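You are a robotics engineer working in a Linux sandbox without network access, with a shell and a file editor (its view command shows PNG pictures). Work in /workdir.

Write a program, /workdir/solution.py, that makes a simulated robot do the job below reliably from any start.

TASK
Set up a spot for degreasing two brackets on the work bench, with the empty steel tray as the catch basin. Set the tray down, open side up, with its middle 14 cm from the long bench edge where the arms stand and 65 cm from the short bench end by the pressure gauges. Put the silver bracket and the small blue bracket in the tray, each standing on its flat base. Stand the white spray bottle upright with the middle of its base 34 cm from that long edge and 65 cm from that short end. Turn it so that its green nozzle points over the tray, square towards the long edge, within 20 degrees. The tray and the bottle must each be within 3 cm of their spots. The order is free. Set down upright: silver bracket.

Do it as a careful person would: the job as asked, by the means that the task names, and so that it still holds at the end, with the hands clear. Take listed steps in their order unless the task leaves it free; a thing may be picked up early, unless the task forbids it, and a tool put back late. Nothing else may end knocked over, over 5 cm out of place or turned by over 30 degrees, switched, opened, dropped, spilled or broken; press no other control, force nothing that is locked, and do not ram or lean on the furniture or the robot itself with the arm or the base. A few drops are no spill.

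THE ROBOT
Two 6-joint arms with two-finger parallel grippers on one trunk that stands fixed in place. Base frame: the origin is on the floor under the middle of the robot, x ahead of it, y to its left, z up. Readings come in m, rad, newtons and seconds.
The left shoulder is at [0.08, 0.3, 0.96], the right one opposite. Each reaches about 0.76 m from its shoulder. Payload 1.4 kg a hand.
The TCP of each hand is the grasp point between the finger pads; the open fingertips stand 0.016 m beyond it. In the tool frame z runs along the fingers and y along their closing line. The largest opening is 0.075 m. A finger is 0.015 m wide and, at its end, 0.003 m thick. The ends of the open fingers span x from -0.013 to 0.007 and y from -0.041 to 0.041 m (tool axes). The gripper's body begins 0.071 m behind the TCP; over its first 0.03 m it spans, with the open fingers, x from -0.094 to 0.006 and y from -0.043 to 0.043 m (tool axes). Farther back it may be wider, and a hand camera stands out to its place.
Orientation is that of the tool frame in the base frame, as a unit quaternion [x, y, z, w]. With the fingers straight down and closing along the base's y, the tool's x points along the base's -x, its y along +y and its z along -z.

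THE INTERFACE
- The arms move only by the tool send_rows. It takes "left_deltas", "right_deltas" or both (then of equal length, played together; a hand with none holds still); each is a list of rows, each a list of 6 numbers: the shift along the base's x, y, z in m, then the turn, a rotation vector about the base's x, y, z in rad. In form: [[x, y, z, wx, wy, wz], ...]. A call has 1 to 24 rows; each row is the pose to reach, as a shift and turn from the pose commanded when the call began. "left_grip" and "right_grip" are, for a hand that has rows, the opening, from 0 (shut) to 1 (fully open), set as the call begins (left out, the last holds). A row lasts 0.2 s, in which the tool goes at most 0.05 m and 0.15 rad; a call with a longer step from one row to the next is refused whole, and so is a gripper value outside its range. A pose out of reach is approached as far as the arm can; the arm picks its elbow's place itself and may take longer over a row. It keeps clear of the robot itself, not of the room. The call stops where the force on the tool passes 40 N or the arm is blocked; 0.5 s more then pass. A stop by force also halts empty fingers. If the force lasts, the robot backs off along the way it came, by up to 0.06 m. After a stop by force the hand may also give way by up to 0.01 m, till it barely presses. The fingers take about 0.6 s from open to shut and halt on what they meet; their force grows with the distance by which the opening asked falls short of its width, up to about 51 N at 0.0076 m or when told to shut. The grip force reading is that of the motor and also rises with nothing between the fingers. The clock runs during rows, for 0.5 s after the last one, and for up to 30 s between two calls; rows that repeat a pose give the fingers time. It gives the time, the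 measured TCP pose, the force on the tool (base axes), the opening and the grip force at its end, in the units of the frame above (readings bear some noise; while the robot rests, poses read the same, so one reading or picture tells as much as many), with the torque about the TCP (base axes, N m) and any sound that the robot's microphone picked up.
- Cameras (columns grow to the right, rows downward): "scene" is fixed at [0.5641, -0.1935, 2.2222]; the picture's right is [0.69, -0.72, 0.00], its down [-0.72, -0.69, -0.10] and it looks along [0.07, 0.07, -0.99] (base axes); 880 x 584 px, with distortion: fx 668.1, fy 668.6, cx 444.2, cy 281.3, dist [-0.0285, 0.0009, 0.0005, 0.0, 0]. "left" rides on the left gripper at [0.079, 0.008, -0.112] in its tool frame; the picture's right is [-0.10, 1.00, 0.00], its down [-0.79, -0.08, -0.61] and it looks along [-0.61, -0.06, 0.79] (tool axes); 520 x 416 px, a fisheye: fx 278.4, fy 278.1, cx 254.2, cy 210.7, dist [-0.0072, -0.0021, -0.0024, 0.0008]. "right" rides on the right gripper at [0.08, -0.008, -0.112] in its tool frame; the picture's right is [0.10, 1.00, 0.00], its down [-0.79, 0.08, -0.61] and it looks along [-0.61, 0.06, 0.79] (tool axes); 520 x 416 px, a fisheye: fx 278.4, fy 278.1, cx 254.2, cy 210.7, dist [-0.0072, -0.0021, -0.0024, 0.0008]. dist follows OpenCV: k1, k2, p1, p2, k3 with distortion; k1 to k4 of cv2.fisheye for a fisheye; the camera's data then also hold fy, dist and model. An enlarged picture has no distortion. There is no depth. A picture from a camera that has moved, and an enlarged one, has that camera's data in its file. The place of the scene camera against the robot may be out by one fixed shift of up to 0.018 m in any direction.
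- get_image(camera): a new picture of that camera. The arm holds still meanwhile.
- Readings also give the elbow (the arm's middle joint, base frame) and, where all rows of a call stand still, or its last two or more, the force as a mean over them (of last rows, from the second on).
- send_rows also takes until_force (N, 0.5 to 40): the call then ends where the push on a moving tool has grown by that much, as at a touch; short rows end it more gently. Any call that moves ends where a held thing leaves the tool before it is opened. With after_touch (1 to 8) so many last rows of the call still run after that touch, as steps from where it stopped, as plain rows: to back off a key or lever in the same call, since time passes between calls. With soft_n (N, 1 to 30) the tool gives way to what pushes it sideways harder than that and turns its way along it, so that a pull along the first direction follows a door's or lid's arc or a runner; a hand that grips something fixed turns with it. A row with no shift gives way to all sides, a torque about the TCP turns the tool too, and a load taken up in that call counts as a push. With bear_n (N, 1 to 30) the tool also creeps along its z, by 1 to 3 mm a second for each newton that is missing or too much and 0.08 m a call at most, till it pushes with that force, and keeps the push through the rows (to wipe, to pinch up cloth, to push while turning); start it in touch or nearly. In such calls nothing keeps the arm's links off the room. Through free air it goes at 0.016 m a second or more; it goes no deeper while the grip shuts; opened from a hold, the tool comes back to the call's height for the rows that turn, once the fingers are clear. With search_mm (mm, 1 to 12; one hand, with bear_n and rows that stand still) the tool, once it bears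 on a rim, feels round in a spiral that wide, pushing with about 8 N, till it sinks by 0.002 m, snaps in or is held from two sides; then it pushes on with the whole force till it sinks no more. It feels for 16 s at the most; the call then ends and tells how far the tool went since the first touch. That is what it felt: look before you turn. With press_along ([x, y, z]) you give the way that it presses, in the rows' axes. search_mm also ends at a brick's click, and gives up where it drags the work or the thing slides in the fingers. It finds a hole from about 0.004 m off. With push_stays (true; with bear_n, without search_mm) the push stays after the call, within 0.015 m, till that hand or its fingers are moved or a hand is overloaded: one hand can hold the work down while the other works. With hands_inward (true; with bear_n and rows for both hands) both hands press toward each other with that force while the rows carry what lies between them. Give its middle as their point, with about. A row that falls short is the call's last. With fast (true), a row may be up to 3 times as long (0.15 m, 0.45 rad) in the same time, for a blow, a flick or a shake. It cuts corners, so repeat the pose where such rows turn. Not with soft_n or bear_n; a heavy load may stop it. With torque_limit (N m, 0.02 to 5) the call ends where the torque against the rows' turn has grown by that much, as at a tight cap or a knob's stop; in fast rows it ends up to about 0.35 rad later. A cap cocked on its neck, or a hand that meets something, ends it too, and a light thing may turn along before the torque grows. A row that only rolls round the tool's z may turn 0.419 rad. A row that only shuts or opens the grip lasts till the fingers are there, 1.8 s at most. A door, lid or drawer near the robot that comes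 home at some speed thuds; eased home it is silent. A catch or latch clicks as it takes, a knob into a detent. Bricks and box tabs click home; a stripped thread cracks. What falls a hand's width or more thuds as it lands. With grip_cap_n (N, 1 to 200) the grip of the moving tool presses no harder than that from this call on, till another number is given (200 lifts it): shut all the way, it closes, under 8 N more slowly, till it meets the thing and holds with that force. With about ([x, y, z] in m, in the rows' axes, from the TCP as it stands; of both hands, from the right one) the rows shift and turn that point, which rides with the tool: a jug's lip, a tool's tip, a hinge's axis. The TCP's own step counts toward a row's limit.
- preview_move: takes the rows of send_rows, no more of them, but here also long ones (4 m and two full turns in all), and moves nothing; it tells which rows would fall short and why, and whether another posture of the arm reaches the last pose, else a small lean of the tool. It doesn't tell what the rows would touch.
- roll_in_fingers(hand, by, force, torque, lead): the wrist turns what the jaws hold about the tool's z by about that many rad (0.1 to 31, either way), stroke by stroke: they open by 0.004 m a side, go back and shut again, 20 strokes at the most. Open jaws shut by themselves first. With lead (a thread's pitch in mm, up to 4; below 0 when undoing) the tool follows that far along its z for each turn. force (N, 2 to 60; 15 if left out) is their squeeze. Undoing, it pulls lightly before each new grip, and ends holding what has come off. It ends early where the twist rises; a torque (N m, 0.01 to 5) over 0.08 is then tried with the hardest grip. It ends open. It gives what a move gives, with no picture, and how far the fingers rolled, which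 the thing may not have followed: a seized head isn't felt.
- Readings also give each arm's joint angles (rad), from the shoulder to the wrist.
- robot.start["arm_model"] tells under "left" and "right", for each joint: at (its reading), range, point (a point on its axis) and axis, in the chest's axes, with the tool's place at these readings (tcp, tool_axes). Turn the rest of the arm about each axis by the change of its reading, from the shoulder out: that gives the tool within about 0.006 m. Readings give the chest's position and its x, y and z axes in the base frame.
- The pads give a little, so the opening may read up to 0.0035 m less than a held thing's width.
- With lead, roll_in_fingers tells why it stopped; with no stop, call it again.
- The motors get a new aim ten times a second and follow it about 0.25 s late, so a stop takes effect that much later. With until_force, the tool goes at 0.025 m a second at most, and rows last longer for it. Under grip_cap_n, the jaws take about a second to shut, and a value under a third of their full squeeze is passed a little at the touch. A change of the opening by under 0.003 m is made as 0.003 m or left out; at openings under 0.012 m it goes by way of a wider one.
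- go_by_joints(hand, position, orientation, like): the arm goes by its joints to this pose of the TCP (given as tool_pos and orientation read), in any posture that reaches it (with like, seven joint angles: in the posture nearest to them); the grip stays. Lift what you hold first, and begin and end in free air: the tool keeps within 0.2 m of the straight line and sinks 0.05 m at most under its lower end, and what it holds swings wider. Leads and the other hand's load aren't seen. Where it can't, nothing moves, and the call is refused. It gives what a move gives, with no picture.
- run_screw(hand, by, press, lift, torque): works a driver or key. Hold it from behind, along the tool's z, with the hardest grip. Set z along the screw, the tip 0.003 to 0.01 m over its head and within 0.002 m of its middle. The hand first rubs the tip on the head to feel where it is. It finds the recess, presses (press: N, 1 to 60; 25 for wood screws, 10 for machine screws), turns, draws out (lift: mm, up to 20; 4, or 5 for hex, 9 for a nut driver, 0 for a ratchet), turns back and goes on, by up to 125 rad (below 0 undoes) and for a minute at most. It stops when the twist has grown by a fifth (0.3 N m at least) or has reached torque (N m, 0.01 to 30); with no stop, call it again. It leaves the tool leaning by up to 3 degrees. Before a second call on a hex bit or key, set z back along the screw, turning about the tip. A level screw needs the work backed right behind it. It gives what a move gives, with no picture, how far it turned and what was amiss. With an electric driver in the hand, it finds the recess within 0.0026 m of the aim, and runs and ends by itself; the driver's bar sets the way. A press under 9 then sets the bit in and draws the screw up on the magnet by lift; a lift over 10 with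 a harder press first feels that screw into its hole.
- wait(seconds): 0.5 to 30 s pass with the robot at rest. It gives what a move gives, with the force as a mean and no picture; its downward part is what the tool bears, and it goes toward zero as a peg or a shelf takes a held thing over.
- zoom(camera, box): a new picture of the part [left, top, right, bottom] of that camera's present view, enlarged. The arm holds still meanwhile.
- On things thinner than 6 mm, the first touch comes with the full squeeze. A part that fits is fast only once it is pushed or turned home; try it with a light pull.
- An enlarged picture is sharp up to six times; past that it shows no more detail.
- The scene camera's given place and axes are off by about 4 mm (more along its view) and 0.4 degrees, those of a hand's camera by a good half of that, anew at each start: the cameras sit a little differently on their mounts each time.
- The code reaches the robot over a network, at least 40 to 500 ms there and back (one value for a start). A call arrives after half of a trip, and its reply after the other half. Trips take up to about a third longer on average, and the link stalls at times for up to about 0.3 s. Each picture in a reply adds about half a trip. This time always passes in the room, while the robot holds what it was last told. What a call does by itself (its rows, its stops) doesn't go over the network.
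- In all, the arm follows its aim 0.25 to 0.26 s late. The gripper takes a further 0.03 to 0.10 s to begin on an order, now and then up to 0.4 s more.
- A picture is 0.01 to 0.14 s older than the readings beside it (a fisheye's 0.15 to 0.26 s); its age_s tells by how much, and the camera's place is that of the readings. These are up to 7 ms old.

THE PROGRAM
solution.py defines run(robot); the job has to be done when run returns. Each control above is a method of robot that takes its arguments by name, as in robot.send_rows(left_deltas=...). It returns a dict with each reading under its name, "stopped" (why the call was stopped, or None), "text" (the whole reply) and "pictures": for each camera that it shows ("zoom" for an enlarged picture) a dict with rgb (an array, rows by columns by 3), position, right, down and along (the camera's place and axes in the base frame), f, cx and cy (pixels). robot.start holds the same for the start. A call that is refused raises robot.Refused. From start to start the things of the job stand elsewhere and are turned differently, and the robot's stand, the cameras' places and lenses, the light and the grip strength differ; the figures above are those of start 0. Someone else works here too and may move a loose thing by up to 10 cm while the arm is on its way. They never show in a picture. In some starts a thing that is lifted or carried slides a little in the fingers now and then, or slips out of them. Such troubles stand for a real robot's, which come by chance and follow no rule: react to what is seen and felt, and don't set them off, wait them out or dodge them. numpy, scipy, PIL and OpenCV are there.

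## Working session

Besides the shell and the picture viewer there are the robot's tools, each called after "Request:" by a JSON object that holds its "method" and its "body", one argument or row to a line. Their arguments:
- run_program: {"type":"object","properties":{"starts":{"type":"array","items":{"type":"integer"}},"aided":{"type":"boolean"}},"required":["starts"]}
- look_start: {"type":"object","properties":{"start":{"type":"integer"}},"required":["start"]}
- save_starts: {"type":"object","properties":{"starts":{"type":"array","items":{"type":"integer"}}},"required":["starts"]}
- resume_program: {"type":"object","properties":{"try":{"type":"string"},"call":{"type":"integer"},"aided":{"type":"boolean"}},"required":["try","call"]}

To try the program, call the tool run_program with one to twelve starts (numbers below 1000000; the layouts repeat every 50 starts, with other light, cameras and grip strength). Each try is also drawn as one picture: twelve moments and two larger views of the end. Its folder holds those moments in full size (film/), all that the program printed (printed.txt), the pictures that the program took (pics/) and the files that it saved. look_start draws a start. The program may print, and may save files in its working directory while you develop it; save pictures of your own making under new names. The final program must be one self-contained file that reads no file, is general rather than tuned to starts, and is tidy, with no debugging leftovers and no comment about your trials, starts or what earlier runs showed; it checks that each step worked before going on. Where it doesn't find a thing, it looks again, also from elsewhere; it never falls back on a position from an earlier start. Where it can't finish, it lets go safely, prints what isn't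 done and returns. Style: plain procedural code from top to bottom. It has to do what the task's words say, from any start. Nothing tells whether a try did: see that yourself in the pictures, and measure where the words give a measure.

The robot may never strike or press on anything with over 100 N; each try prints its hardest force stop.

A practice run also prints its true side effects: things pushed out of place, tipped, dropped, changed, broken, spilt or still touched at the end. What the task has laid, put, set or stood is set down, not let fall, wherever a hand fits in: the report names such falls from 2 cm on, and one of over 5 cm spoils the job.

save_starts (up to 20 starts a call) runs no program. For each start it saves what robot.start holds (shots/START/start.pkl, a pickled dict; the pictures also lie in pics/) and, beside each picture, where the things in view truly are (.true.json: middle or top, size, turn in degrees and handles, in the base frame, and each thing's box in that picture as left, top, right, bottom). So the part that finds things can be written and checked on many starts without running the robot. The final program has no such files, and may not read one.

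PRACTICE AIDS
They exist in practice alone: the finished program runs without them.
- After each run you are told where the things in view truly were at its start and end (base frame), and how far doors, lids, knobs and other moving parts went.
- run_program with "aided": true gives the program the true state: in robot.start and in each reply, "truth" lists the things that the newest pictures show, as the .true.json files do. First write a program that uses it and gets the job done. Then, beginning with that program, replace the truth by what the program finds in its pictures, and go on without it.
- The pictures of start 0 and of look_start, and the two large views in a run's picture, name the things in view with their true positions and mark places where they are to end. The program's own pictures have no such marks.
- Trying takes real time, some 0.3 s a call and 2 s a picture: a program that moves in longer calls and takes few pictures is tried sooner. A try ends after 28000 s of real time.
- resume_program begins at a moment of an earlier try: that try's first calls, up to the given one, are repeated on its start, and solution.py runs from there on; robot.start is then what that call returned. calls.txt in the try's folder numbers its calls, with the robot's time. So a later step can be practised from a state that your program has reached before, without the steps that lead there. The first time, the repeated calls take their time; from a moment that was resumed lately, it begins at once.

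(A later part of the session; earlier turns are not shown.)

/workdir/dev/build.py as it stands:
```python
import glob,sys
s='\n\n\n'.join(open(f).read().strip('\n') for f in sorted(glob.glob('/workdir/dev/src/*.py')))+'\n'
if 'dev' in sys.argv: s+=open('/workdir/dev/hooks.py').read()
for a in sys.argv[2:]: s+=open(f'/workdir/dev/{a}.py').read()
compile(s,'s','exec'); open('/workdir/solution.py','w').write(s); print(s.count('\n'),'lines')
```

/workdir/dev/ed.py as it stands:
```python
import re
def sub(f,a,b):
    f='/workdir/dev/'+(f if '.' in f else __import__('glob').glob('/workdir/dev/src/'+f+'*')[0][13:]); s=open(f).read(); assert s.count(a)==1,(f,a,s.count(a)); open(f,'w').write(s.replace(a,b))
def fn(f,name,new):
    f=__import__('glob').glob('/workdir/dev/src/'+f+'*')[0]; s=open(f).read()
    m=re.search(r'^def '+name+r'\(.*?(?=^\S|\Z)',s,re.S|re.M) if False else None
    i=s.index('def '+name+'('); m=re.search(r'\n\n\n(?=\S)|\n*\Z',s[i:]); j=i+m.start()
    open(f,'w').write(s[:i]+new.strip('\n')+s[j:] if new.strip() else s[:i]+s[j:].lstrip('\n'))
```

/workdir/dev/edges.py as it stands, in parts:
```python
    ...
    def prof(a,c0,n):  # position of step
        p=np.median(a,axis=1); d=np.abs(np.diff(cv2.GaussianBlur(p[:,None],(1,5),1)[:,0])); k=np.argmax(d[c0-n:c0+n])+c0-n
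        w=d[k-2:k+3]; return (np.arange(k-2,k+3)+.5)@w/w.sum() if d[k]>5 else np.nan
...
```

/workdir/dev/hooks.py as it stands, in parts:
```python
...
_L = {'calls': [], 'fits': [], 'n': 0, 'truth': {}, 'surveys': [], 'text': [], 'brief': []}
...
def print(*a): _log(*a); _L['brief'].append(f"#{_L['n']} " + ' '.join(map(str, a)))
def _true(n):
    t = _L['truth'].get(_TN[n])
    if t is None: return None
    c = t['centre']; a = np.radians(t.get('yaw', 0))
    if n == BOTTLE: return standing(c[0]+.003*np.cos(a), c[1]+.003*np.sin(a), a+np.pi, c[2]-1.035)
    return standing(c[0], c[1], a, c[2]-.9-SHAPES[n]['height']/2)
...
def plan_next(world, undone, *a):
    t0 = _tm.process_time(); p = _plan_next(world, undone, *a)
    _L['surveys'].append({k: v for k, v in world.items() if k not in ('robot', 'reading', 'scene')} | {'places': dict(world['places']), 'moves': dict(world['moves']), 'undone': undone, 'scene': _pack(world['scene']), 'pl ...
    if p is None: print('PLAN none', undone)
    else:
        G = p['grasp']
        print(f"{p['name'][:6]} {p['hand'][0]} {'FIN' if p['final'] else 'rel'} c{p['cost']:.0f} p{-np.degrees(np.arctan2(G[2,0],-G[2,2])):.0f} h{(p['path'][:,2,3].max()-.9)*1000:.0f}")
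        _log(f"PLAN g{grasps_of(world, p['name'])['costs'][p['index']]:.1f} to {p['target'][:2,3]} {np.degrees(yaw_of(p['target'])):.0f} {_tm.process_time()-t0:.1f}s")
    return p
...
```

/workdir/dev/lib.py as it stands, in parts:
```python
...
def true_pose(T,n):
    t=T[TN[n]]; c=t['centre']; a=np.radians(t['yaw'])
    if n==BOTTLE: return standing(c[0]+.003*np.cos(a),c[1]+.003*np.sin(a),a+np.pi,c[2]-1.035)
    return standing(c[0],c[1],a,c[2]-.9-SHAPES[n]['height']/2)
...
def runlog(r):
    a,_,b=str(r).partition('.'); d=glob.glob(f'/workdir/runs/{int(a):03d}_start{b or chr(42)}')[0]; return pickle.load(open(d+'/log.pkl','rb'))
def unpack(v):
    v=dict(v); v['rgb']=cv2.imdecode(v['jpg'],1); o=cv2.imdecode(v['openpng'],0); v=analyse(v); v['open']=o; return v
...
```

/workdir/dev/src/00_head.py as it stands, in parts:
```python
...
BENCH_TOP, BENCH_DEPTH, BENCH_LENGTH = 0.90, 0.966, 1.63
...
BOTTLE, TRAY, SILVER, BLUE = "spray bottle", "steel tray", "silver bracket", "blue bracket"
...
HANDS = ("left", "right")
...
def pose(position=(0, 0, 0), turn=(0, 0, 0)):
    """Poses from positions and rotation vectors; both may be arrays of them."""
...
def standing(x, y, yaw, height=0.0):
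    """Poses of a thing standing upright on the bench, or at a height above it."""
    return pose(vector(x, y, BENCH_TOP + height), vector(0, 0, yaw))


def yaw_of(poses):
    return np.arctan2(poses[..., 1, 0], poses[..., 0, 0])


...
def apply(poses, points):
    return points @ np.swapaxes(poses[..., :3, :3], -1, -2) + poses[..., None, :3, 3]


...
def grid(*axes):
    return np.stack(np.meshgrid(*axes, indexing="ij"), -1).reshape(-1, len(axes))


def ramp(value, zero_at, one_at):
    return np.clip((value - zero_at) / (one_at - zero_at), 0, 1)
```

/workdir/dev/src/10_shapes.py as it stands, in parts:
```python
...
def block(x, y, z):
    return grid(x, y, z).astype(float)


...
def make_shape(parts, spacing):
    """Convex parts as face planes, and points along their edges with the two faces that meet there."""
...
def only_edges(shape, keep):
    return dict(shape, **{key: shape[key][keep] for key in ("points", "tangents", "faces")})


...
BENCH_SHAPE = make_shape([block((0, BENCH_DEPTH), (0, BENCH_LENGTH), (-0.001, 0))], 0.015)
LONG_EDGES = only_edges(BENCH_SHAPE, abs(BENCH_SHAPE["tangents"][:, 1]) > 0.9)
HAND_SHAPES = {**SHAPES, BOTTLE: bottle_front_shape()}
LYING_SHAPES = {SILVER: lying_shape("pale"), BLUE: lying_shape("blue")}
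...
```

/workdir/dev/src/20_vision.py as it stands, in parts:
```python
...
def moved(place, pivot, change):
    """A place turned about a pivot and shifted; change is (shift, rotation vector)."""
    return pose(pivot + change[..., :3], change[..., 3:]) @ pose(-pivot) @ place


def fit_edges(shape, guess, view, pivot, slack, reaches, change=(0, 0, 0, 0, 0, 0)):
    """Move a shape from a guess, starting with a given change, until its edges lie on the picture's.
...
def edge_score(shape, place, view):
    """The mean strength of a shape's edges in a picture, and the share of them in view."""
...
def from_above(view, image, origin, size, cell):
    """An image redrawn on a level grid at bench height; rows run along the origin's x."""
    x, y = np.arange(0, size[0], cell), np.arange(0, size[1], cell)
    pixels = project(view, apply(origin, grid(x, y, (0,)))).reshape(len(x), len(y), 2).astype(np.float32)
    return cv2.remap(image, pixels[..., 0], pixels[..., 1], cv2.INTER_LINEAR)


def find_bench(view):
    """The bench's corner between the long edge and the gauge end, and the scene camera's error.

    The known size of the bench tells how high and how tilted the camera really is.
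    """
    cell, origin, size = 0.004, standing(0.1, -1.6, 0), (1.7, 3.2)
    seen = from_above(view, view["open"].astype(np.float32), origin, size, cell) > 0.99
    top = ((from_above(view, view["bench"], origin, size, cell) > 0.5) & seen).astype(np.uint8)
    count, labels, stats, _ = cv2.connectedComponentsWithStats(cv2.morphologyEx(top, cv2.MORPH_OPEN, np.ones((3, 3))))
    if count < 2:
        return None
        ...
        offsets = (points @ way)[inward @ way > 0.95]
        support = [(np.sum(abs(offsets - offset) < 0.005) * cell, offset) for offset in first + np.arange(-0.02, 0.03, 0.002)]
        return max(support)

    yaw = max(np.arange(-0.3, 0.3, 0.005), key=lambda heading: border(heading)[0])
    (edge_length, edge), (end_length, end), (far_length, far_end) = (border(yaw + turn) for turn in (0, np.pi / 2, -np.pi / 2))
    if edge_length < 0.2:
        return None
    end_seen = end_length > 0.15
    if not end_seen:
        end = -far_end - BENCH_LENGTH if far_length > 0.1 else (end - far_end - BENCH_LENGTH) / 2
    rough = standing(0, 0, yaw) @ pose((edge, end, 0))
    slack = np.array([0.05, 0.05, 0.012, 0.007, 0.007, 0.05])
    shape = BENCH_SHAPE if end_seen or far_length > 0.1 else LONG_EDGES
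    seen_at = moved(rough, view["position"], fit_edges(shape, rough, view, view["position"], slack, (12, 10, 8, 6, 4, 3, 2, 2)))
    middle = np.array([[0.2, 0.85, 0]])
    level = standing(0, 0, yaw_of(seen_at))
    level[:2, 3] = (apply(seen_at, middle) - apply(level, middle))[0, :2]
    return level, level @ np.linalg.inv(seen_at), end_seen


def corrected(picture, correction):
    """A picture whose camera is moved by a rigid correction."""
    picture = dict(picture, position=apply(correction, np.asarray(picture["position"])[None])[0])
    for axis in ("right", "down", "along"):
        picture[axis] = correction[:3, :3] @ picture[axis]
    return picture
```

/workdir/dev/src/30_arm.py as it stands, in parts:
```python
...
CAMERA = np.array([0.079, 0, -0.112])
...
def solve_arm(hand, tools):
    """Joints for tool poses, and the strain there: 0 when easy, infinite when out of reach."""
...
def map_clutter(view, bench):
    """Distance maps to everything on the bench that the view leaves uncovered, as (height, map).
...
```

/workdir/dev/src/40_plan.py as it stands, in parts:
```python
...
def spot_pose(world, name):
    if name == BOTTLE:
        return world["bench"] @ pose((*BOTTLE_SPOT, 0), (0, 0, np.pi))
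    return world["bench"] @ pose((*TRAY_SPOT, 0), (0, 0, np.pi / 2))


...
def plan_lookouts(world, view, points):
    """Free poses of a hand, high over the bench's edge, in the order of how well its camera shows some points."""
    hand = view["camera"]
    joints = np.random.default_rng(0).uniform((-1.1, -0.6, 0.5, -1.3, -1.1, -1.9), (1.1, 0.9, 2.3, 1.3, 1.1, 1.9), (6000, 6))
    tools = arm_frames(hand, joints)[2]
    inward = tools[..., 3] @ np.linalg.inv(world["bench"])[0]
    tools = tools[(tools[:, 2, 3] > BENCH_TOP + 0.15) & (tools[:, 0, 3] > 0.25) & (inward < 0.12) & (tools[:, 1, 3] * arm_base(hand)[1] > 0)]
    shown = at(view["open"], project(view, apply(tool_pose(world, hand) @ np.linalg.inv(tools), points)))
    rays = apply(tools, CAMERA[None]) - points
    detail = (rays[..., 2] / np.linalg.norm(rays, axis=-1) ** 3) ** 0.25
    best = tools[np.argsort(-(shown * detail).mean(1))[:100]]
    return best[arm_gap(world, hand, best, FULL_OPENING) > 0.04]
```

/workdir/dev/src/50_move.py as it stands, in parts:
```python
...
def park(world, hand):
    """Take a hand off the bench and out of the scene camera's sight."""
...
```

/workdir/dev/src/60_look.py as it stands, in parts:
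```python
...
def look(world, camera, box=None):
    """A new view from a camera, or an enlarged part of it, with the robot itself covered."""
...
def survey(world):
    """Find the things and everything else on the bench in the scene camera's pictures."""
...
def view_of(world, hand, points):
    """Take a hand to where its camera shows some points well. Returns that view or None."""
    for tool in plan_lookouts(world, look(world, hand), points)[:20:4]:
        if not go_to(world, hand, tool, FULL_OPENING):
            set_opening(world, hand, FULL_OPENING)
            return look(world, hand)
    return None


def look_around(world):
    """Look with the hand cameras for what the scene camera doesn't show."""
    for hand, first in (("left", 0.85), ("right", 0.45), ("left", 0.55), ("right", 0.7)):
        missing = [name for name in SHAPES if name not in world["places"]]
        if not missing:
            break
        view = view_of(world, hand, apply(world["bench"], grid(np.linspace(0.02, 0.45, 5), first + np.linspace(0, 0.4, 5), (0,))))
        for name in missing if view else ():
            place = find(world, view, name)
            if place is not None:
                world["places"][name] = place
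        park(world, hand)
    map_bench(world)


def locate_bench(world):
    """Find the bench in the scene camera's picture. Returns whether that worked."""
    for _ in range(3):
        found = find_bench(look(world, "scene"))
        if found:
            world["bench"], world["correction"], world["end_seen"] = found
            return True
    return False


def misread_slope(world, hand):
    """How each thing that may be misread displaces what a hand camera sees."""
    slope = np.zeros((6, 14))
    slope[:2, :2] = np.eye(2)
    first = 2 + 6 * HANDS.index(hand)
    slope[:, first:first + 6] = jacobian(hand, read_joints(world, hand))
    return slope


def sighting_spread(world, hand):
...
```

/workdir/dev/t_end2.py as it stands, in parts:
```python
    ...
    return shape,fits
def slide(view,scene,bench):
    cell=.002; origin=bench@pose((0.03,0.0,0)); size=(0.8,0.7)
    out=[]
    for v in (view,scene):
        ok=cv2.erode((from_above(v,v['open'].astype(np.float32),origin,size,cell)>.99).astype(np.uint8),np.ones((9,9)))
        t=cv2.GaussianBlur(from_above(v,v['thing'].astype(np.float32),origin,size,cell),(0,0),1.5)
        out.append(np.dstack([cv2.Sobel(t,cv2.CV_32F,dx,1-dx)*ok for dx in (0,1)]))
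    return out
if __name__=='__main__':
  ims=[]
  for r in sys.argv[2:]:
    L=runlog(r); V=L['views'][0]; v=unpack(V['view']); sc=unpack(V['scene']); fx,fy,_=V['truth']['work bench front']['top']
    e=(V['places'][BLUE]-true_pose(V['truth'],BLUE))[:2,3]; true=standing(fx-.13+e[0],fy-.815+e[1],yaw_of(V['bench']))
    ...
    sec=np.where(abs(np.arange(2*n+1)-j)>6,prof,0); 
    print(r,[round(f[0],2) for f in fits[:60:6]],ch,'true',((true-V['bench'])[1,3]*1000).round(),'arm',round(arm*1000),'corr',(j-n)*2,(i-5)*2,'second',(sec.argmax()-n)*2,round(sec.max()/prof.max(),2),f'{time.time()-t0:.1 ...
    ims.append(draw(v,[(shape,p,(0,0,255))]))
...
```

View /workdir/dev/a.jpg

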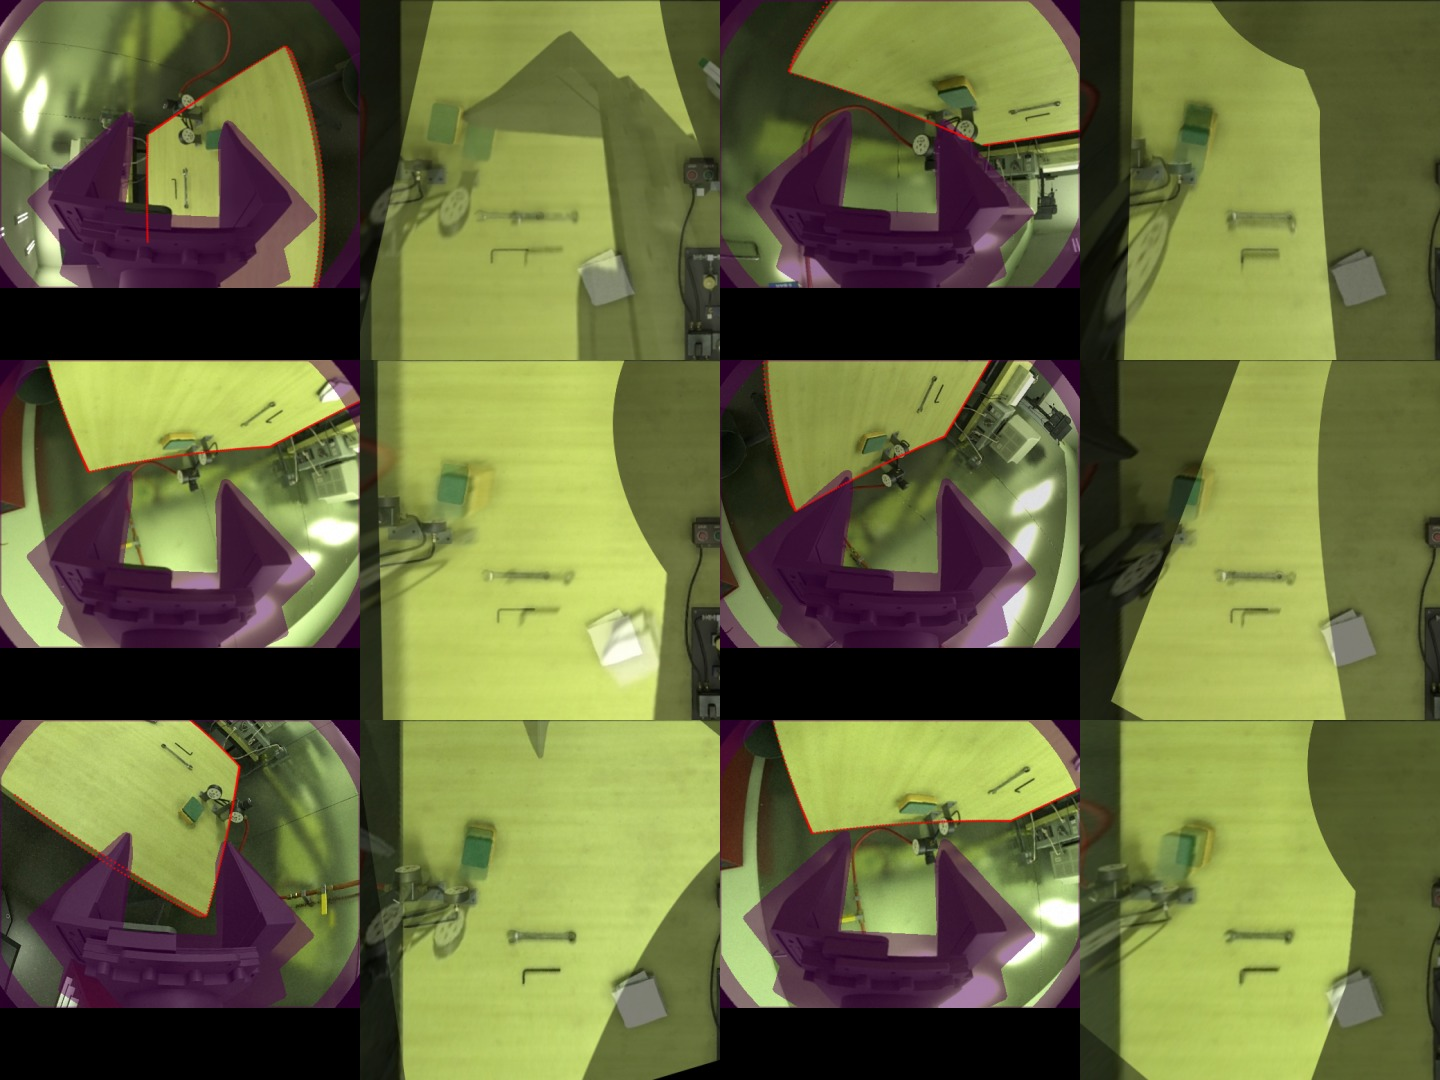

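```bash
cd /workdir/dev; python - <<'E'
from ed import *
s=open('t_end2.py').read()
i=s.index('def slide'); j=s.index("if __name__")
s=s[:i]+'''def slide(view,scene,bench):
    cell=.002; origin=bench@pose((0.03,0.0,0)); size=(0.8,0.7)
    out=[]
    for v in (view,scene):
        t=from_above(v,np.where(v['open'],1-v['bench'],1).astype(np.float32),origin,size,cell)
        hidden=from_above(v,v['open'].astype(np.float32),origin,size,cell)<.99
        bulky=cv2.morphologyEx(((t>.3)|hidden).astype(np.uint8),cv2.MORPH_OPEN,np.ones((21,21)))
        near=cv2.dilate(bulky,np.ones((31,31)))
        t=cv2.GaussianBlur(t,(0,0),1.5)
        out.append(np.dstack([cv2.Sobel(t,cv2.CV_32F,dx,1-dx)*(1-near)*w for dx,w in ((0,.5),(1,1))]).astype(np.float32))
    return out
'''+s[j:].replace('b,5,5,n','b,10,10,n').replace('(i-5)*2','(i-10)*2').replace("[round(f[0],2) for f in fits[:60:6]],ch,","round(fits[0][0],2),").replace("round(sec.max()/prof.max(),2),","round(sec.max()/prof.max(),2),'peak',round(m.max()/np.sqrt((a*a).sum()*(b*b).sum()),2),")
open('t_end2.py','w').write(s)
E
python t_end2.py 0.04 15.25 15.30 15.31 15.33 15.36 15.18
```

```text
15.25 0.82 true 128.0 arm 103 corr 120 -6 second 134 0.3 peak 0.36 3.9s
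15.30 0.78 true 80.0 arm 20 corr 70 -20 second 94 0.48 peak 0.15 2.5s
15.31 0.82 true 9.0 arm 0 corr 12 -10 second 78 0.93 peak 0.08 2.4s
15.33 0.82 true -14.0 arm -32 corr -152 -10 second -18 0.72 peak 0.14 3.6s
15.36 0.84 true -3.0 arm -28 corr -6 -4 second 8 0.38 peak 0.26 3.0s
15.18 0.81 true -3.0 arm 3 corr -2 -4 second -70 0.35 peak 0.32 2.2s
```

```bash
cd /workdir/dev; cat > e3.py <<'E'
from ed import *
sub('10','''HAND_SHAPES = {''','''BENCH_END = make_shape([block((0, BENCH_DEPTH), (0, 0.7), (-0.04, 0))], 0.012)
BENCH_END = only_edges(BENCH_END, BENCH_END["points"][:, 1] < 0.69)
HAND_SHAPES = {''')
sub('20','''    end_seen = end_length > 0.15
    if not end_seen:
        end = -far_end - BENCH_LENGTH if far_length > 0.1 else (end - far_end - BENCH_LENGTH) / 2
''','''    end_seen = max(end_length, far_length) > 0.16
    if not end_seen:
        end -= 0.05
    elif end_length <= 0.16:
        end = -far_end - BENCH_LENGTH
''')
sub('20','shape = BENCH_SHAPE if end_seen or far_length > 0.1 else LONG_EDGES','shape = BENCH_SHAPE if end_seen else LONG_EDGES')
sub('20','''    """The bench's corner between the long edge and the gauge end, and the scene camera's error.
''','''    """The bench's corner between the long edge and the gauge end, the scene camera's error, and whether an end shows.
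''')
sub('20','''def corrected(picture''','''def thin_outlines(view, bench, cell):
    """The outlines of thin things, such as tools, that lie near the bench's gauge end, as gradients on a level grid."""
    taken = from_above(view, 1 - view["bench"] * view["open"].astype(np.float32), bench @ pose((0.03, 0, 0)), (0.8, 0.7), cell)
    bulky = cv2.morphologyEx((taken > 0.3).astype(np.uint8), cv2.MORPH_OPEN, np.ones((21, 21)))
    clear = cv2.dilate(bulky, np.ones((31, 31))) == 0
    soft = cv2.GaussianBlur(taken, (0, 0), 1.5)
    return np.dstack([weight * clear * cv2.Sobel(soft, cv2.CV_32F, dx, 1 - dx) for dx, weight in ((0, 0.5), (1, 1))]).astype(np.float32)


def end_offset(view, scene, bench):
    """How far along the bench its gauge end lies from where it is guessed, going by a hand's view; or None.

    The bench's outline places the hand camera, and thin things that both cameras show tie that to the scene.
    """
    slack, eye = np.array([0.02, 0.1, 0.015, 0.04, 0.04, 0.04]), view["position"]
    best, best_quality = None, 0.68
    for start in np.random.default_rng(0).normal(size=(80, 6)) * slack * (0, 0.8, 0, 0.8, 0.8, 0.8):
        change = fit_edges(BENCH_END, bench, view, eye, slack, (20, 16, 12, 8, 6, 4, 3, 2, 2), start)
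        strength, shown = edge_score(BENCH_END, moved(bench, eye, change), view)
        quality = strength * ramp(shown, 0.2, 0.4) - 0.004 * ((change / slack) ** 2).sum()
        if quality > best_quality:
            best, best_quality = moved(bench, eye, change), quality
    if best is None:
        return None
    placed, cell = corrected(view, bench @ np.linalg.inv(best)), 0.002
    wide = np.pad(thin_outlines(scene, bench, cell), ((10, 10), (120, 120), (0, 0)))
    match = cv2.matchTemplate(wide, thin_outlines(placed, bench, cell), cv2.TM_CCORR).max(0)
    offsets, by_arm = cell * np.arange(-120, 121), (eye - placed["position"]) @ bench[:3, 1]
    return offsets[(np.maximum(match, 1.0) * np.exp(-0.5 * ((offsets - by_arm) / 0.06) ** 2)).argmax()]


def corrected(picture''')
fn('60','locate_bench','''
def locate_bench(world):
    """Find the bench from above and, where neither end shows there, with a hand camera. Returns whether that worked."""
    found = find_bench(look(world, "scene")) or find_bench(look(world, "scene"))
    if not found:
        return False
    world["bench"], world["correction"], end_seen = found
    if end_seen:
        return True
    survey(world)
    for farthest in (0.45, 0.3, 0.6):
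        view = view_of(world, "right", grid(np.linspace(-0.03, 1.0, 8), np.linspace(-0.12, farthest, 6), (0,)))
        offset = view and end_offset(view, world["scene"], world["bench"])
        park(world, "right")
        if offset is not None:
            world["bench"] = world["bench"] @ pose((0, offset, 0))
            return True
    return False
''')
sub('60','''camera shows some points well. Returns that view or None."""
    for tool in plan_lookouts(world, look(world, hand), points)[:20:4]:''','''camera shows some points of the bench well. Returns that view or None."""
    for tool in plan_lookouts(world, look(world, hand), apply(world["bench"], points))[:5]:''')
sub('60','''apply(world["bench"], grid(np.linspace(0.02, 0.45, 5), first + np.linspace(0, 0.4, 5), (0,))))''','''grid(np.linspace(0.02, 0.45, 5), first + np.linspace(0, 0.4, 5), (0,)))''')
sub('40','(6000, 6))','(30000, 6))')
sub('40','** 3) ** 0.25','** 3) ** 0.5')
sub('40','''(rays[..., 2] / np.linalg.norm(rays, axis=-1) ** 3) ** 0.5''','''rays[..., 2] / np.linalg.norm(rays, axis=-1) ** 2''')
sub('hooks.py','''    if p is None: print('PLAN none', undone)''','''    if len(_L['surveys']) == 1 and BLUE in world['places'] and 'work bench front' in _L['truth']:
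        fx, fy, _ = _L['truth']['work bench front']['top']; print('spot', (1000*((spot_pose(world, TRAY) - world['places'][BLUE] + _true(BLUE))[:2, 3] - (fx+.01, fy-.17))).round())
    if p is None: print('PLAN none', undone)''')
E
python e3.py; python - <<'E'
from lib import *
for r in '15.25 15.30 15.31 15.33 15.36 15.18'.split():
    L=runlog(r); V=L['views'][0]; v=unpack(V['view']); sc=unpack(V['scene']); fx,fy,_=V['truth']['work bench front']['top']
    e=(V['places'][BLUE]-true_pose(V['truth'],BLUE))[:2,3]; true=standing(fx-.13+e[0],fy-.815+e[1],yaw_of(V['bench']))
    print(r,round(1000*(end_offset(v,sc,V['bench'])-(true-V['bench'])[1,3])), end=' ')
    w={'reading':L['calls'][-1][2],'misread':dict.fromkeys(HANDS,np.zeros(6)),'bench':true,'places':V['places'],'scene':sc}; w['clutter']=map_clutter(sc,true)
    # current view re-expressed at the current tool
    k=[i for i,c in enumerate(L['calls']) if c[0]=='get_image' and c[1]['camera']=='right'][-1]; w['reading']=L['calls'][k][2]; v['camera']='right'
    t0=time.time(); T=plan_lookouts(w,v,apply(true,grid(np.linspace(-0.03, 1.0, 8), np.linspace(-0.12, .45, 6), (0,))))
    print(len(T),apply(T[0],CAMERA[None])[0],T[0][:3,:3]@(-.61,0,.79),solve_arm('right',T[0])[0],f'{time.time()-t0:.1f}')
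E
python build.py dev
```

```text
15.25 -6 1652 linesTraceback (most recent call last):
  File "<stdin>", line 9, in <module>
  File "<string>", line 1045, in plan_lookouts
  File "<string>", line 1072, in tool_pose
  File "<string>", line 1067, in read_joints
  File "<string>", line 1063, in read_pose
KeyError: 'right_tool_pos'
```

```bash
cd /workdir/dev; cat > t_lo.py <<'E'
from lib import *
for r in '15.25 15.30 15.31 15.33 15.36 15.18'.split():
    L=runlog(r); V=L['views'][0]; v=unpack(V['view']); sc=unpack(V['scene']); fx,fy,_=V['truth']['work bench front']['top']
    e=(V['places'][BLUE]-true_pose(V['truth'],BLUE))[:2,3]; true=standing(fx-.13+e[0],fy-.815+e[1],yaw_of(V['bench']))
    if 'e' in sys.argv: print(r,round(1000*(end_offset(v,sc,V['bench'])-(true-V['bench'])[1,3])), end=' ')
    w={'misread':dict.fromkeys(HANDS,np.zeros(6)),'bench':true,'places':V['places'],'scene':sc}; w['clutter']=map_clutter(sc,true)
    k=[i for i,c in enumerate(L['calls']) if c[0]=='get_image' and c[1]['camera']=='right'][-1]; w['reading']=L['calls'][k-1][2]; v['camera']='right'
    t0=time.time(); T=plan_lookouts(w,v,apply(true,grid(np.linspace(-0.03, 1.0, 8), np.linspace(-0.12, .45, 6), (0,))))
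    print(len(T),apply(T[0],CAMERA[None])[0],T[0][:3,:3]@(-.61,0,.79),solve_arm('right',T[0])[0],f'{time.time()-t0:.1f}')
E
python t_lo.py e
```

```text
15.25 -6 100 [ 0.26  -0.556  1.405] [ 0.799  0.017 -0.597] [-0.505  0.09   0.548  1.216 -0.216 -1.857] 0.5
15.30 -10 100 [ 0.365 -0.527  1.341] [ 0.642 -0.138 -0.752] [-0.288  0.349  0.561  1.188 -0.602 -1.714] 0.1
15.31 7 100 [ 0.365 -0.527  1.341] [ 0.642 -0.138 -0.752] [-0.288  0.349  0.561  1.188 -0.602 -1.714] 0.2
15.33 2 100 [ 0.399 -0.332  1.331] [ 0.652 -0.134 -0.743] [ 0.251  0.229  0.895  1.032 -0.952 -1.677] 0.3
15.36 -3 100 [ 0.524 -0.452  1.198] [ 0.503 -0.105 -0.856] [-0.057  0.613  0.845  0.739 -0.716 -1.848] 0.9
15.18 1 100 [ 0.365 -0.527  1.341] [ 0.642 -0.138 -0.752] [-0.288  0.349  0.561  1.188 -0.602 -1.714] 0.2
```

Request:
{"method": "run_program", "body": {
  "starts": [8,20,25,30,33,11],
  "aided": true
}}

```text
start 8: the program ran to its end; ended at 378 s after 250 calls; force stops 0; side effects: none; picture: runs/016_start8/film.png
truly, at the start (base frame, m): steel parts tray middle [0.739, 0.359, 0.911], turned -90.0 degrees; work bench front top [0.46, 0.07, 0.9], turned -90.0 degrees; plain bracket middle [0.481, 0.365, 0.919], turned -18.0 degrees; parts tray top [0.739, 0.359, 0.903], turned -90.0 degrees; small blue bracket middle [0.55, 0.278, 0.919], turned -91.0 degrees; spray bottle middle [0.435, 0.131, 1.035], turned 50.0 degrees; work bench top [0.85, -0.28, 0.9], turned -90.0 degrees; spray bottle trigger middle [0.412, 0.103, 1.125], turned to -0.0 degrees (shut 0.0, open 20.0); sponge middle [0.64, -0.55, 0.916]; hose offcut middle [0.561, 0.63, 0.905], turned -90.0 degrees
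truly, at the end (base frame, m): steel parts tray middle [0.472, -0.105, 0.911], turned -90.0 degrees; work bench front top [0.46, 0.07, 0.9], turned -90.0 degrees; plain bracket middle [0.468, -0.066, 0.923], turned -31.0 degrees; parts tray top [0.472, -0.105, 0.903], turned -90.0 degrees; small blue bracket middle [0.469, -0.146, 0.923], turned -29.0 degrees; spray bottle middle [0.669, -0.105, 1.035], turned 1.0 degrees; work bench top [0.85, -0.28, 0.9], turned -90.0 degrees; hose offcut middle [0.561, 0.63, 0.905], turned -90.0 degrees
truly, parts that move: spray bottle trigger turns from 0 (shut) to 20 (open) degrees: -0 at the start, -0 to -0 on the way, -0 at the end; air vent button slides from 0 (shut) to 3 (open) mm: -0 at the start, -0 to -0 on the way, -0 at the end; air start button slides from 0 (shut) to 3 (open) mm: -0 at the start, -0 to -0 on the way, -0 at the end; lift platen slides from 0 (shut) to 100 (open) mm: 100 at the start, 100 to 100 on the way, 100 at the end; pusher slides from 0 (shut) to 112 (open) mm: 0 at the start, 0 to 0 on the way, 0 at the end; lift lever turns from -25 (shut) to 25 (open) degrees: 25 at the start, 25 to 25 on the way, 25 at the end; clamp jaw slides from 0 (shut) to 58 (open) mm: 0 at the start, 0 to 0 on the way, 0 at the end; lift speed knob turns from 0 (shut) to 180 (open) degrees: 90 at the start, 90 to 90 on the way, 90 at the end
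#8 spot [1. 2.] | #8 spray  r FIN c0 p100 h0 | #42 silver l rel c7 p24 h16 | #78 blue b l rel c10 p52 h16 | #128 steel  l FIN c6 p54 h16 | #166 silver l FIN c1 p35 h42 | #213 blue b r FIN c1 p35 h42 | #250 The job is done. | #250 OK T5 B5 1deg

start 20: the program ran to its end; ended at 330 s after 234 calls; force stops 0; side effects: none; picture: runs/016_start20/film.png
truly, at the start (base frame, m): steel parts tray middle [0.619, 0.156, 0.911], turned -90.0 degrees; work bench front top [0.46, -0.13, 0.9], turned -90.0 degrees; plain bracket middle [0.451, 0.241, 0.919], turned 110.0 degrees; parts tray top [0.619, 0.156, 0.903], turned -90.0 degrees; small blue bracket middle [0.58, -0.021, 0.919], turned 7.0 degrees; spray bottle middle [0.405, -0.122, 1.035], turned 50.0 degrees; work bench top [0.85, -0.48, 0.9], turned -90.0 degrees; hose offcut middle [0.593, 0.43, 0.905], turned -90.0 degrees; spray bottle trigger middle [0.382, -0.15, 1.125], turned to -0.0 degrees (shut 0.0, open 20.0)
truly, at the end (base frame, m): steel parts tray middle [0.475, -0.296, 0.911], turned -90.0 degrees; work bench front top [0.46, -0.13, 0.9], turned -90.0 degrees; plain bracket middle [0.483, -0.248, 0.923], turned -1.0 degrees; parts tray top [0.475, -0.296, 0.903], turned -90.0 degrees; small blue bracket middle [0.475, -0.338, 0.923], turned -1.0 degrees; spray bottle middle [0.662, -0.284, 1.035], turned 2.0 degrees; work bench top [0.85, -0.48, 0.9], turned -90.0 degrees; spray bottle trigger middle [0.626, -0.285, 1.125], turned to -0.0 degrees (shut 0.0, open 20.0); hose offcut middle [0.593, 0.43, 0.905], turned -90.0 degrees
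truly, parts that move: spray bottle trigger turns from 0 (shut) to 20 (open) degrees: -0 at the start, -0 to -0 on the way, -0 at the end; air vent button slides from 0 (shut) to 3 (open) mm: -0 at the start, -0 to -0 on the way, -0 at the end; air start button slides from 0 (shut) to 3 (open) mm: -0 at the start, -0 to -0 on the way, -0 at the end; lift platen slides from 0 (shut) to 100 (open) mm: 100 at the start, 100 to 100 on the way, 100 at the end; line gauge needle turns from 0 (shut) to 270 (open) degrees: -0 at the start, -0 to -0 on the way, -0 at the end; supply gauge needle turns from 0 (shut) to 270 (open) degrees: -0 at the start, -0 to -0 on the way, -0 at the end; pusher slides from 0 (shut) to 112 (open) mm: 0 at the start, 0 to 0 on the way, 0 at the end
#8 spot [1. 5.] | #8 spray  r FIN c0 p94 h0 | #42 blue b r rel c6 p45 h16 | #89 steel  r FIN c5 p54 h16 | #108 The steel tray wasn't set down as planned: stopped in row 4 (right hand): the held thing left the tool; the commanded pose is now the measured one. | #113 steel  r FIN c3 p50 h16 | #151 blue b r FIN c1 p24 h42 | #188 silver r FIN c8 p52 h42 | #234 The job is done. | #234 OK T6 B17 2deg

start 25: the program ran to its end; ended at 404 s after 256 calls; force stops 0; side effects: none; picture: runs/016_start25/film.png
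truly, at the start (base frame, m): steel parts tray middle [0.697, 0.257, 0.911], turned -90.0 degrees; work bench front top [0.46, -0.03, 0.9], turned -90.0 degrees; plain bracket middle [0.421, 0.346, 0.919], turned 17.0 degrees; parts tray top [0.697, 0.257, 0.903], turned -90.0 degrees; small blue bracket middle [0.539, 0.168, 0.919], turned -18.0 degrees; spray bottle middle [0.56, 0.046, 1.035], turned 50.0 degrees; work bench top [0.85, -0.38, 0.9], turned -90.0 degrees; hose offcut middle [0.556, 0.53, 0.905], turned -90.0 degrees; spray bottle trigger middle [0.537, 0.018, 1.125], turned to -0.0 degrees (shut 0.0, open 20.0); spacer block middle [0.726, 0.4, 0.912], turned -102.0 degrees
truly, at the end (base frame, m): steel parts tray middle [0.467, -0.208, 0.911], turned -91.0 degrees; work bench front top [0.46, -0.03, 0.9], turned -90.0 degrees; plain bracket middle [0.459, -0.166, 0.923], turned -15.0 degrees; parts tray top [0.467, -0.208, 0.903], turned -91.0 degrees; small blue bracket middle [0.467, -0.248, 0.923], turned -1.0 degrees; spray bottle middle [0.669, -0.202, 1.035], turned 0.0 degrees; work bench top [0.85, -0.38, 0.9], turned -90.0 degrees; hose offcut middle [0.556, 0.53, 0.905], turned -90.0 degrees; spray bottle trigger middle [0.632, -0.202, 1.125], turned to -0.0 degrees (shut 0.0, open 20.0)
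truly, parts that move: spray bottle trigger turns from 0 (shut) to 20 (open) degrees: -0 at the start, -0 to -0 on the way, -0 at the end; air vent button slides from 0 (shut) to 3 (open) mm: -0 at the start, -0 to -0 on the way, -0 at the end; air start button slides from 0 (shut) to 3 (open) mm: -0 at the start, -0 to -0 on the way, -0 at the end; lift platen slides from 0 (shut) to 100 (open) mm: 100 at the start, 100 to 100 on the way, 100 at the end; pusher slides from 0 (shut) to 112 (open) mm: 0 at the start, 0 to 0 on the way, 0 at the end; clamp jaw slides from 0 (shut) to 58 (open) mm: 0 at the start, 0 to 0 on the way, 0 at the end; lift lever turns from -25 (shut) to 25 (open) degrees: 25 at the start, 25 to 25 on the way, 25 at the end; lift speed knob turns from 0 (shut) to 180 (open) degrees: 90 at the start, 90 to 90 on the way, 90 at the end
#13 LOOKOUT right | #20 spot [ 1. -1.] | #20 spray  r FIN c0 p100 h0 | #52 blue b l rel c8 p24 h16 | #93 steel  l FIN c4 p50 h16 | #110 The steel tray wasn't set down as planned: stopped in row 5 (left hand): the held thing left the tool; the commanded pose is now the measured one. | #115 steel  l FIN c2 p44 h16 | #155 blue b r FIN c1 p45 h42 | #201 silver l FIN c2 p52 h42 | #256 The job is done. | #256 OK T9 B3 0deg

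start 30: the program ran to its end; ended at 244 s after 180 calls; force stops 0; side effects: none; picture: runs/016_start30/film.png
truly, at the start (base frame, m): steel parts tray middle [0.727, 0.259, 0.911], turned -90.0 degrees; work bench front top [0.46, -0.03, 0.9], turned -90.0 degrees; plain bracket middle [0.371, 0.141, 0.919], turned 67.0 degrees; parts tray top [0.727, 0.259, 0.903], turned -90.0 degrees; small blue bracket middle [0.438, 0.13, 0.919], turned -65.0 degrees; spray bottle middle [0.546, 0.072, 1.035], turned 50.0 degrees; work bench top [0.85, -0.38, 0.9], turned -90.0 degrees; spray bottle trigger middle [0.523, 0.044, 1.125], turned to -0.0 degrees (shut 0.0, open 20.0); hose offcut middle [0.559, 0.53, 0.905], turned -90.0 degrees
truly, at the end (base frame, m): steel parts tray middle [0.469, -0.187, 0.911], turned -90.0 degrees; work bench front top [0.46, -0.03, 0.9], turned -90.0 degrees; plain bracket middle [0.465, -0.224, 0.923], turned 0.0 degrees; parts tray top [0.469, -0.187, 0.903], turned -90.0 degrees; small blue bracket middle [0.462, -0.148, 0.923], turned -31.0 degrees; spray bottle middle [0.671, -0.192, 1.035], turned 1.0 degrees; work bench top [0.85, -0.38, 0.9], turned -90.0 degrees; hose offcut middle [0.559, 0.53, 0.905], turned -90.0 degrees; spray bottle trigger middle [0.635, -0.192, 1.125], turned to -0.0 degrees (shut 0.0, open 20.0)
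truly, parts that move: spray bottle trigger turns from 0 (shut) to 20 (open) degrees: -0 at the start, -0 to -0 on the way, -0 at the end; regulator knob turns from 0 (shut) to 180 (open) degrees: 120 at the start, 120 to 120 on the way, 120 at the end; air vent button slides from 0 (shut) to 3 (open) mm: -0 at the start, -0 to -0 on the way, -0 at the end; air start button slides from 0 (shut) to 3 (open) mm: -0 at the start, -0 to -0 on the way, -0 at the end; lift platen slides from 0 (shut) to 100 (open) mm: 100 at the start, 100 to 100 on the way, 100 at the end; pusher slides from 0 (shut) to 112 (open) mm: 0 at the start, 0 to 0 on the way, 0 at the end; clamp jaw slides from 0 (shut) to 58 (open) mm: 0 at the start, 0 to 0 on the way, 0 at the end; lift lever turns from -25 (shut) to 25 (open) degrees: 25 at the start, 25 to 25 on the way, 25 at the end
#13 LOOKOUT right | #20 spot [-2. 16.] | #20 spray  r FIN c0 p100 h0 | #54 steel  l FIN c5 p50 h42 | #92 silver r FIN c2 p35 h42 | #139 blue b l FIN c2 p45 h42 | #180 The job is done. | #180 OK T13 B9 1deg

start 33: the program ran to its end; ended at 948 s after 506 calls; force stops 0; side effects: blue part was dropped, not set down; picture: runs/016_start33/film.png
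truly, at the start (base frame, m): steel parts tray middle [0.639, 0.274, 0.911], turned -90.0 degrees; work bench front top [0.51, -0.08, 0.9], turned -90.0 degrees; plain bracket middle [0.425, 0.266, 0.919], turned 154.0 degrees; parts tray top [0.639, 0.274, 0.903], turned -90.0 degrees; small blue bracket middle [0.592, 0.058, 0.919], turned -67.0 degrees; spray bottle middle [0.494, -0.002, 1.035], turned 50.0 degrees; work bench top [0.9, -0.43, 0.9], turned -90.0 degrees; hose offcut middle [0.627, 0.48, 0.905], turned -90.0 degrees; spray bottle trigger middle [0.471, -0.03, 1.125], turned to -0.0 degrees (shut 0.0, open 20.0)
truly, at the end (base frame, m): steel parts tray middle [0.519, -0.244, 0.911], turned -90.0 degrees; work bench front top [0.51, -0.08, 0.9], turned -90.0 degrees; plain bracket middle [0.517, -0.197, 0.923], turned 148.0 degrees; parts tray top [0.519, -0.244, 0.903], turned -90.0 degrees; small blue bracket middle [0.163, -0.118, 0.065], turned -68.0 degrees; spray bottle middle [0.723, -0.242, 1.035], turned 1.0 degrees; work bench top [0.9, -0.43, 0.9], turned -90.0 degrees; hose offcut middle [0.627, 0.48, 0.905], turned -90.0 degrees
truly, parts that move: spray bottle trigger turns from 0 (shut) to 20 (open) degrees: -0 at the start, -0 to -0 on the way, -0 at the end; air vent button slides from 0 (shut) to 3 (open) mm: -0 at the start, -0 to -0 on the way, -0 at the end; air start button slides from 0 (shut) to 3 (open) mm: -0 at the start, -0 to -0 on the way, -0 at the end; lift platen slides from 0 (shut) to 100 (open) mm: 100 at the start, 100 to 100 on the way, 100 at the end; pusher slides from 0 (shut) to 112 (open) mm: 0 at the start, 0 to 0 on the way, 0 at the end; clamp jaw slides from 0 (shut) to 58 (open) mm: 0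 at the start, 0 to 0 on the way, 0 at the end; lift lever turns from -25 (shut) to 25 (open) degrees: 25 at the start, 25 to 25 on the way, 25 at the end; lift speed knob turns from 0 (shut) to 180 (open) degrees: 90 at the start, 90 to 90 on the way, 90 at the end
#13 LOOKOUT right | #20 spot [1. 8.] | #20 spray  r FIN c0 p100 h0 | #52 blue b r rel c14 p57 h16 | #93 SOUND ['heard: thud, thud'] | #93 ASKEW {'blue bracket'} | #109 LOOKOUT left | #120 LOOKOUT right | #128 LOOKOUT left | #135 LOOKOUT right | #142 steel  l FIN c7 p50 h16 | #177 ASKEW {'blue bracket'} | #194 LOOKOUT left | #204 LOOKOUT right | #218 LOOKOUT left | #231 LOOKOUT right | #233 steel  r FIN c2 p24 h16 | #257 ASKEW {'blue bracket'} | #273 LOOKOUT left | #281 LOOKOUT right | #296 LOOKOUT left | #309 LOOKOUT right | #311 silver l FIN c5 p57 h42 | #352 ASKEW {'blue bracket'} | #375 LOOKOUT left | #387 LOOKOUT right | #405 LOOKOUT left | #421 LOOKOUT right | #426 blue b r FIN c1 p24 h16 | #435 The blue bracket wasn't set down as planned: the hand camera doesn't show it where it was. | #453 LOOKOUT left | #468 LOOKOUT right | #485 LOOKOUT left | #501 LOOKOUT right | #506 PLAN none ['silver bracket'] | #506 Not done: silver bracket. | #506 FAIL T6 B10 1deg [True, False]

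start 11: the program ran to its end; ended at 219 s after 169 calls; force stops 0; side effects: none; picture: runs/016_start11/film.png
truly, at the start (base frame, m): steel parts tray middle [0.656, 0.146, 0.911], turned -90.0 degrees; work bench front top [0.51, -0.08, 0.9], turned -90.0 degrees; plain bracket middle [0.414, 0.119, 0.919], turned 69.0 degrees; parts tray top [0.656, 0.146, 0.903], turned -90.0 degrees; small blue bracket middle [0.55, 0.067, 0.919], turned 91.0 degrees; spray bottle middle [0.533, -0.057, 1.035], turned 50.0 degrees; work bench top [0.9, -0.43, 0.9], turned -90.0 degrees; hose offcut middle [0.633, 0.48, 0.905], turned -90.0 degrees
truly, at the end (base frame, m): steel parts tray middle [0.522, -0.246, 0.911], turned -89.0 degrees; work bench front top [0.51, -0.08, 0.9], turned -90.0 degrees; plain bracket middle [0.519, -0.285, 0.923], turned 1.0 degrees; parts tray top [0.522, -0.246, 0.903], turned -89.0 degrees; small blue bracket middle [0.523, -0.195, 0.923], turned 2.0 degrees; spray bottle middle [0.721, -0.257, 1.035], turned 1.0 degrees; work bench top [0.9, -0.43, 0.9], turned -90.0 degrees; hose offcut middle [0.633, 0.48, 0.905], turned -90.0 degrees
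truly, parts that move: air vent button slides from 0 (shut) to 3 (open) mm: -0 at the start, -0 to -0 on the way, -0 at the end; air start button slides from 0 (shut) to 3 (open) mm: -0 at the start, -0 to -0 on the way, -0 at the end; spray bottle trigger turns from 0 (shut) to 20 (open) degrees: -0 at the start, -0 to -0 on the way, -0 at the end; lift platen slides from 0 (shut) to 100 (open) mm: 100 at the start, 100 to 100 on the way, 100 at the end; pusher slides from 0 (shut) to 112 (open) mm: 0 at the start, 0 to 0 on the way, 0 at the end; clamp jaw slides from 0 (shut) to 58 (open) mm: 0 at the start, 0 to 0 on the way, 0 at the end
#8 spot [-0.  6.] | #8 spray  r FIN c0 p100 h0 | #40 steel  l FIN c7 p54 h42 | #78 silver r FIN c1 p35 h42 | #125 blue b r FIN c4 p52 h42 | #169 The job is done. | #169 OK T4 B8 1deg
```

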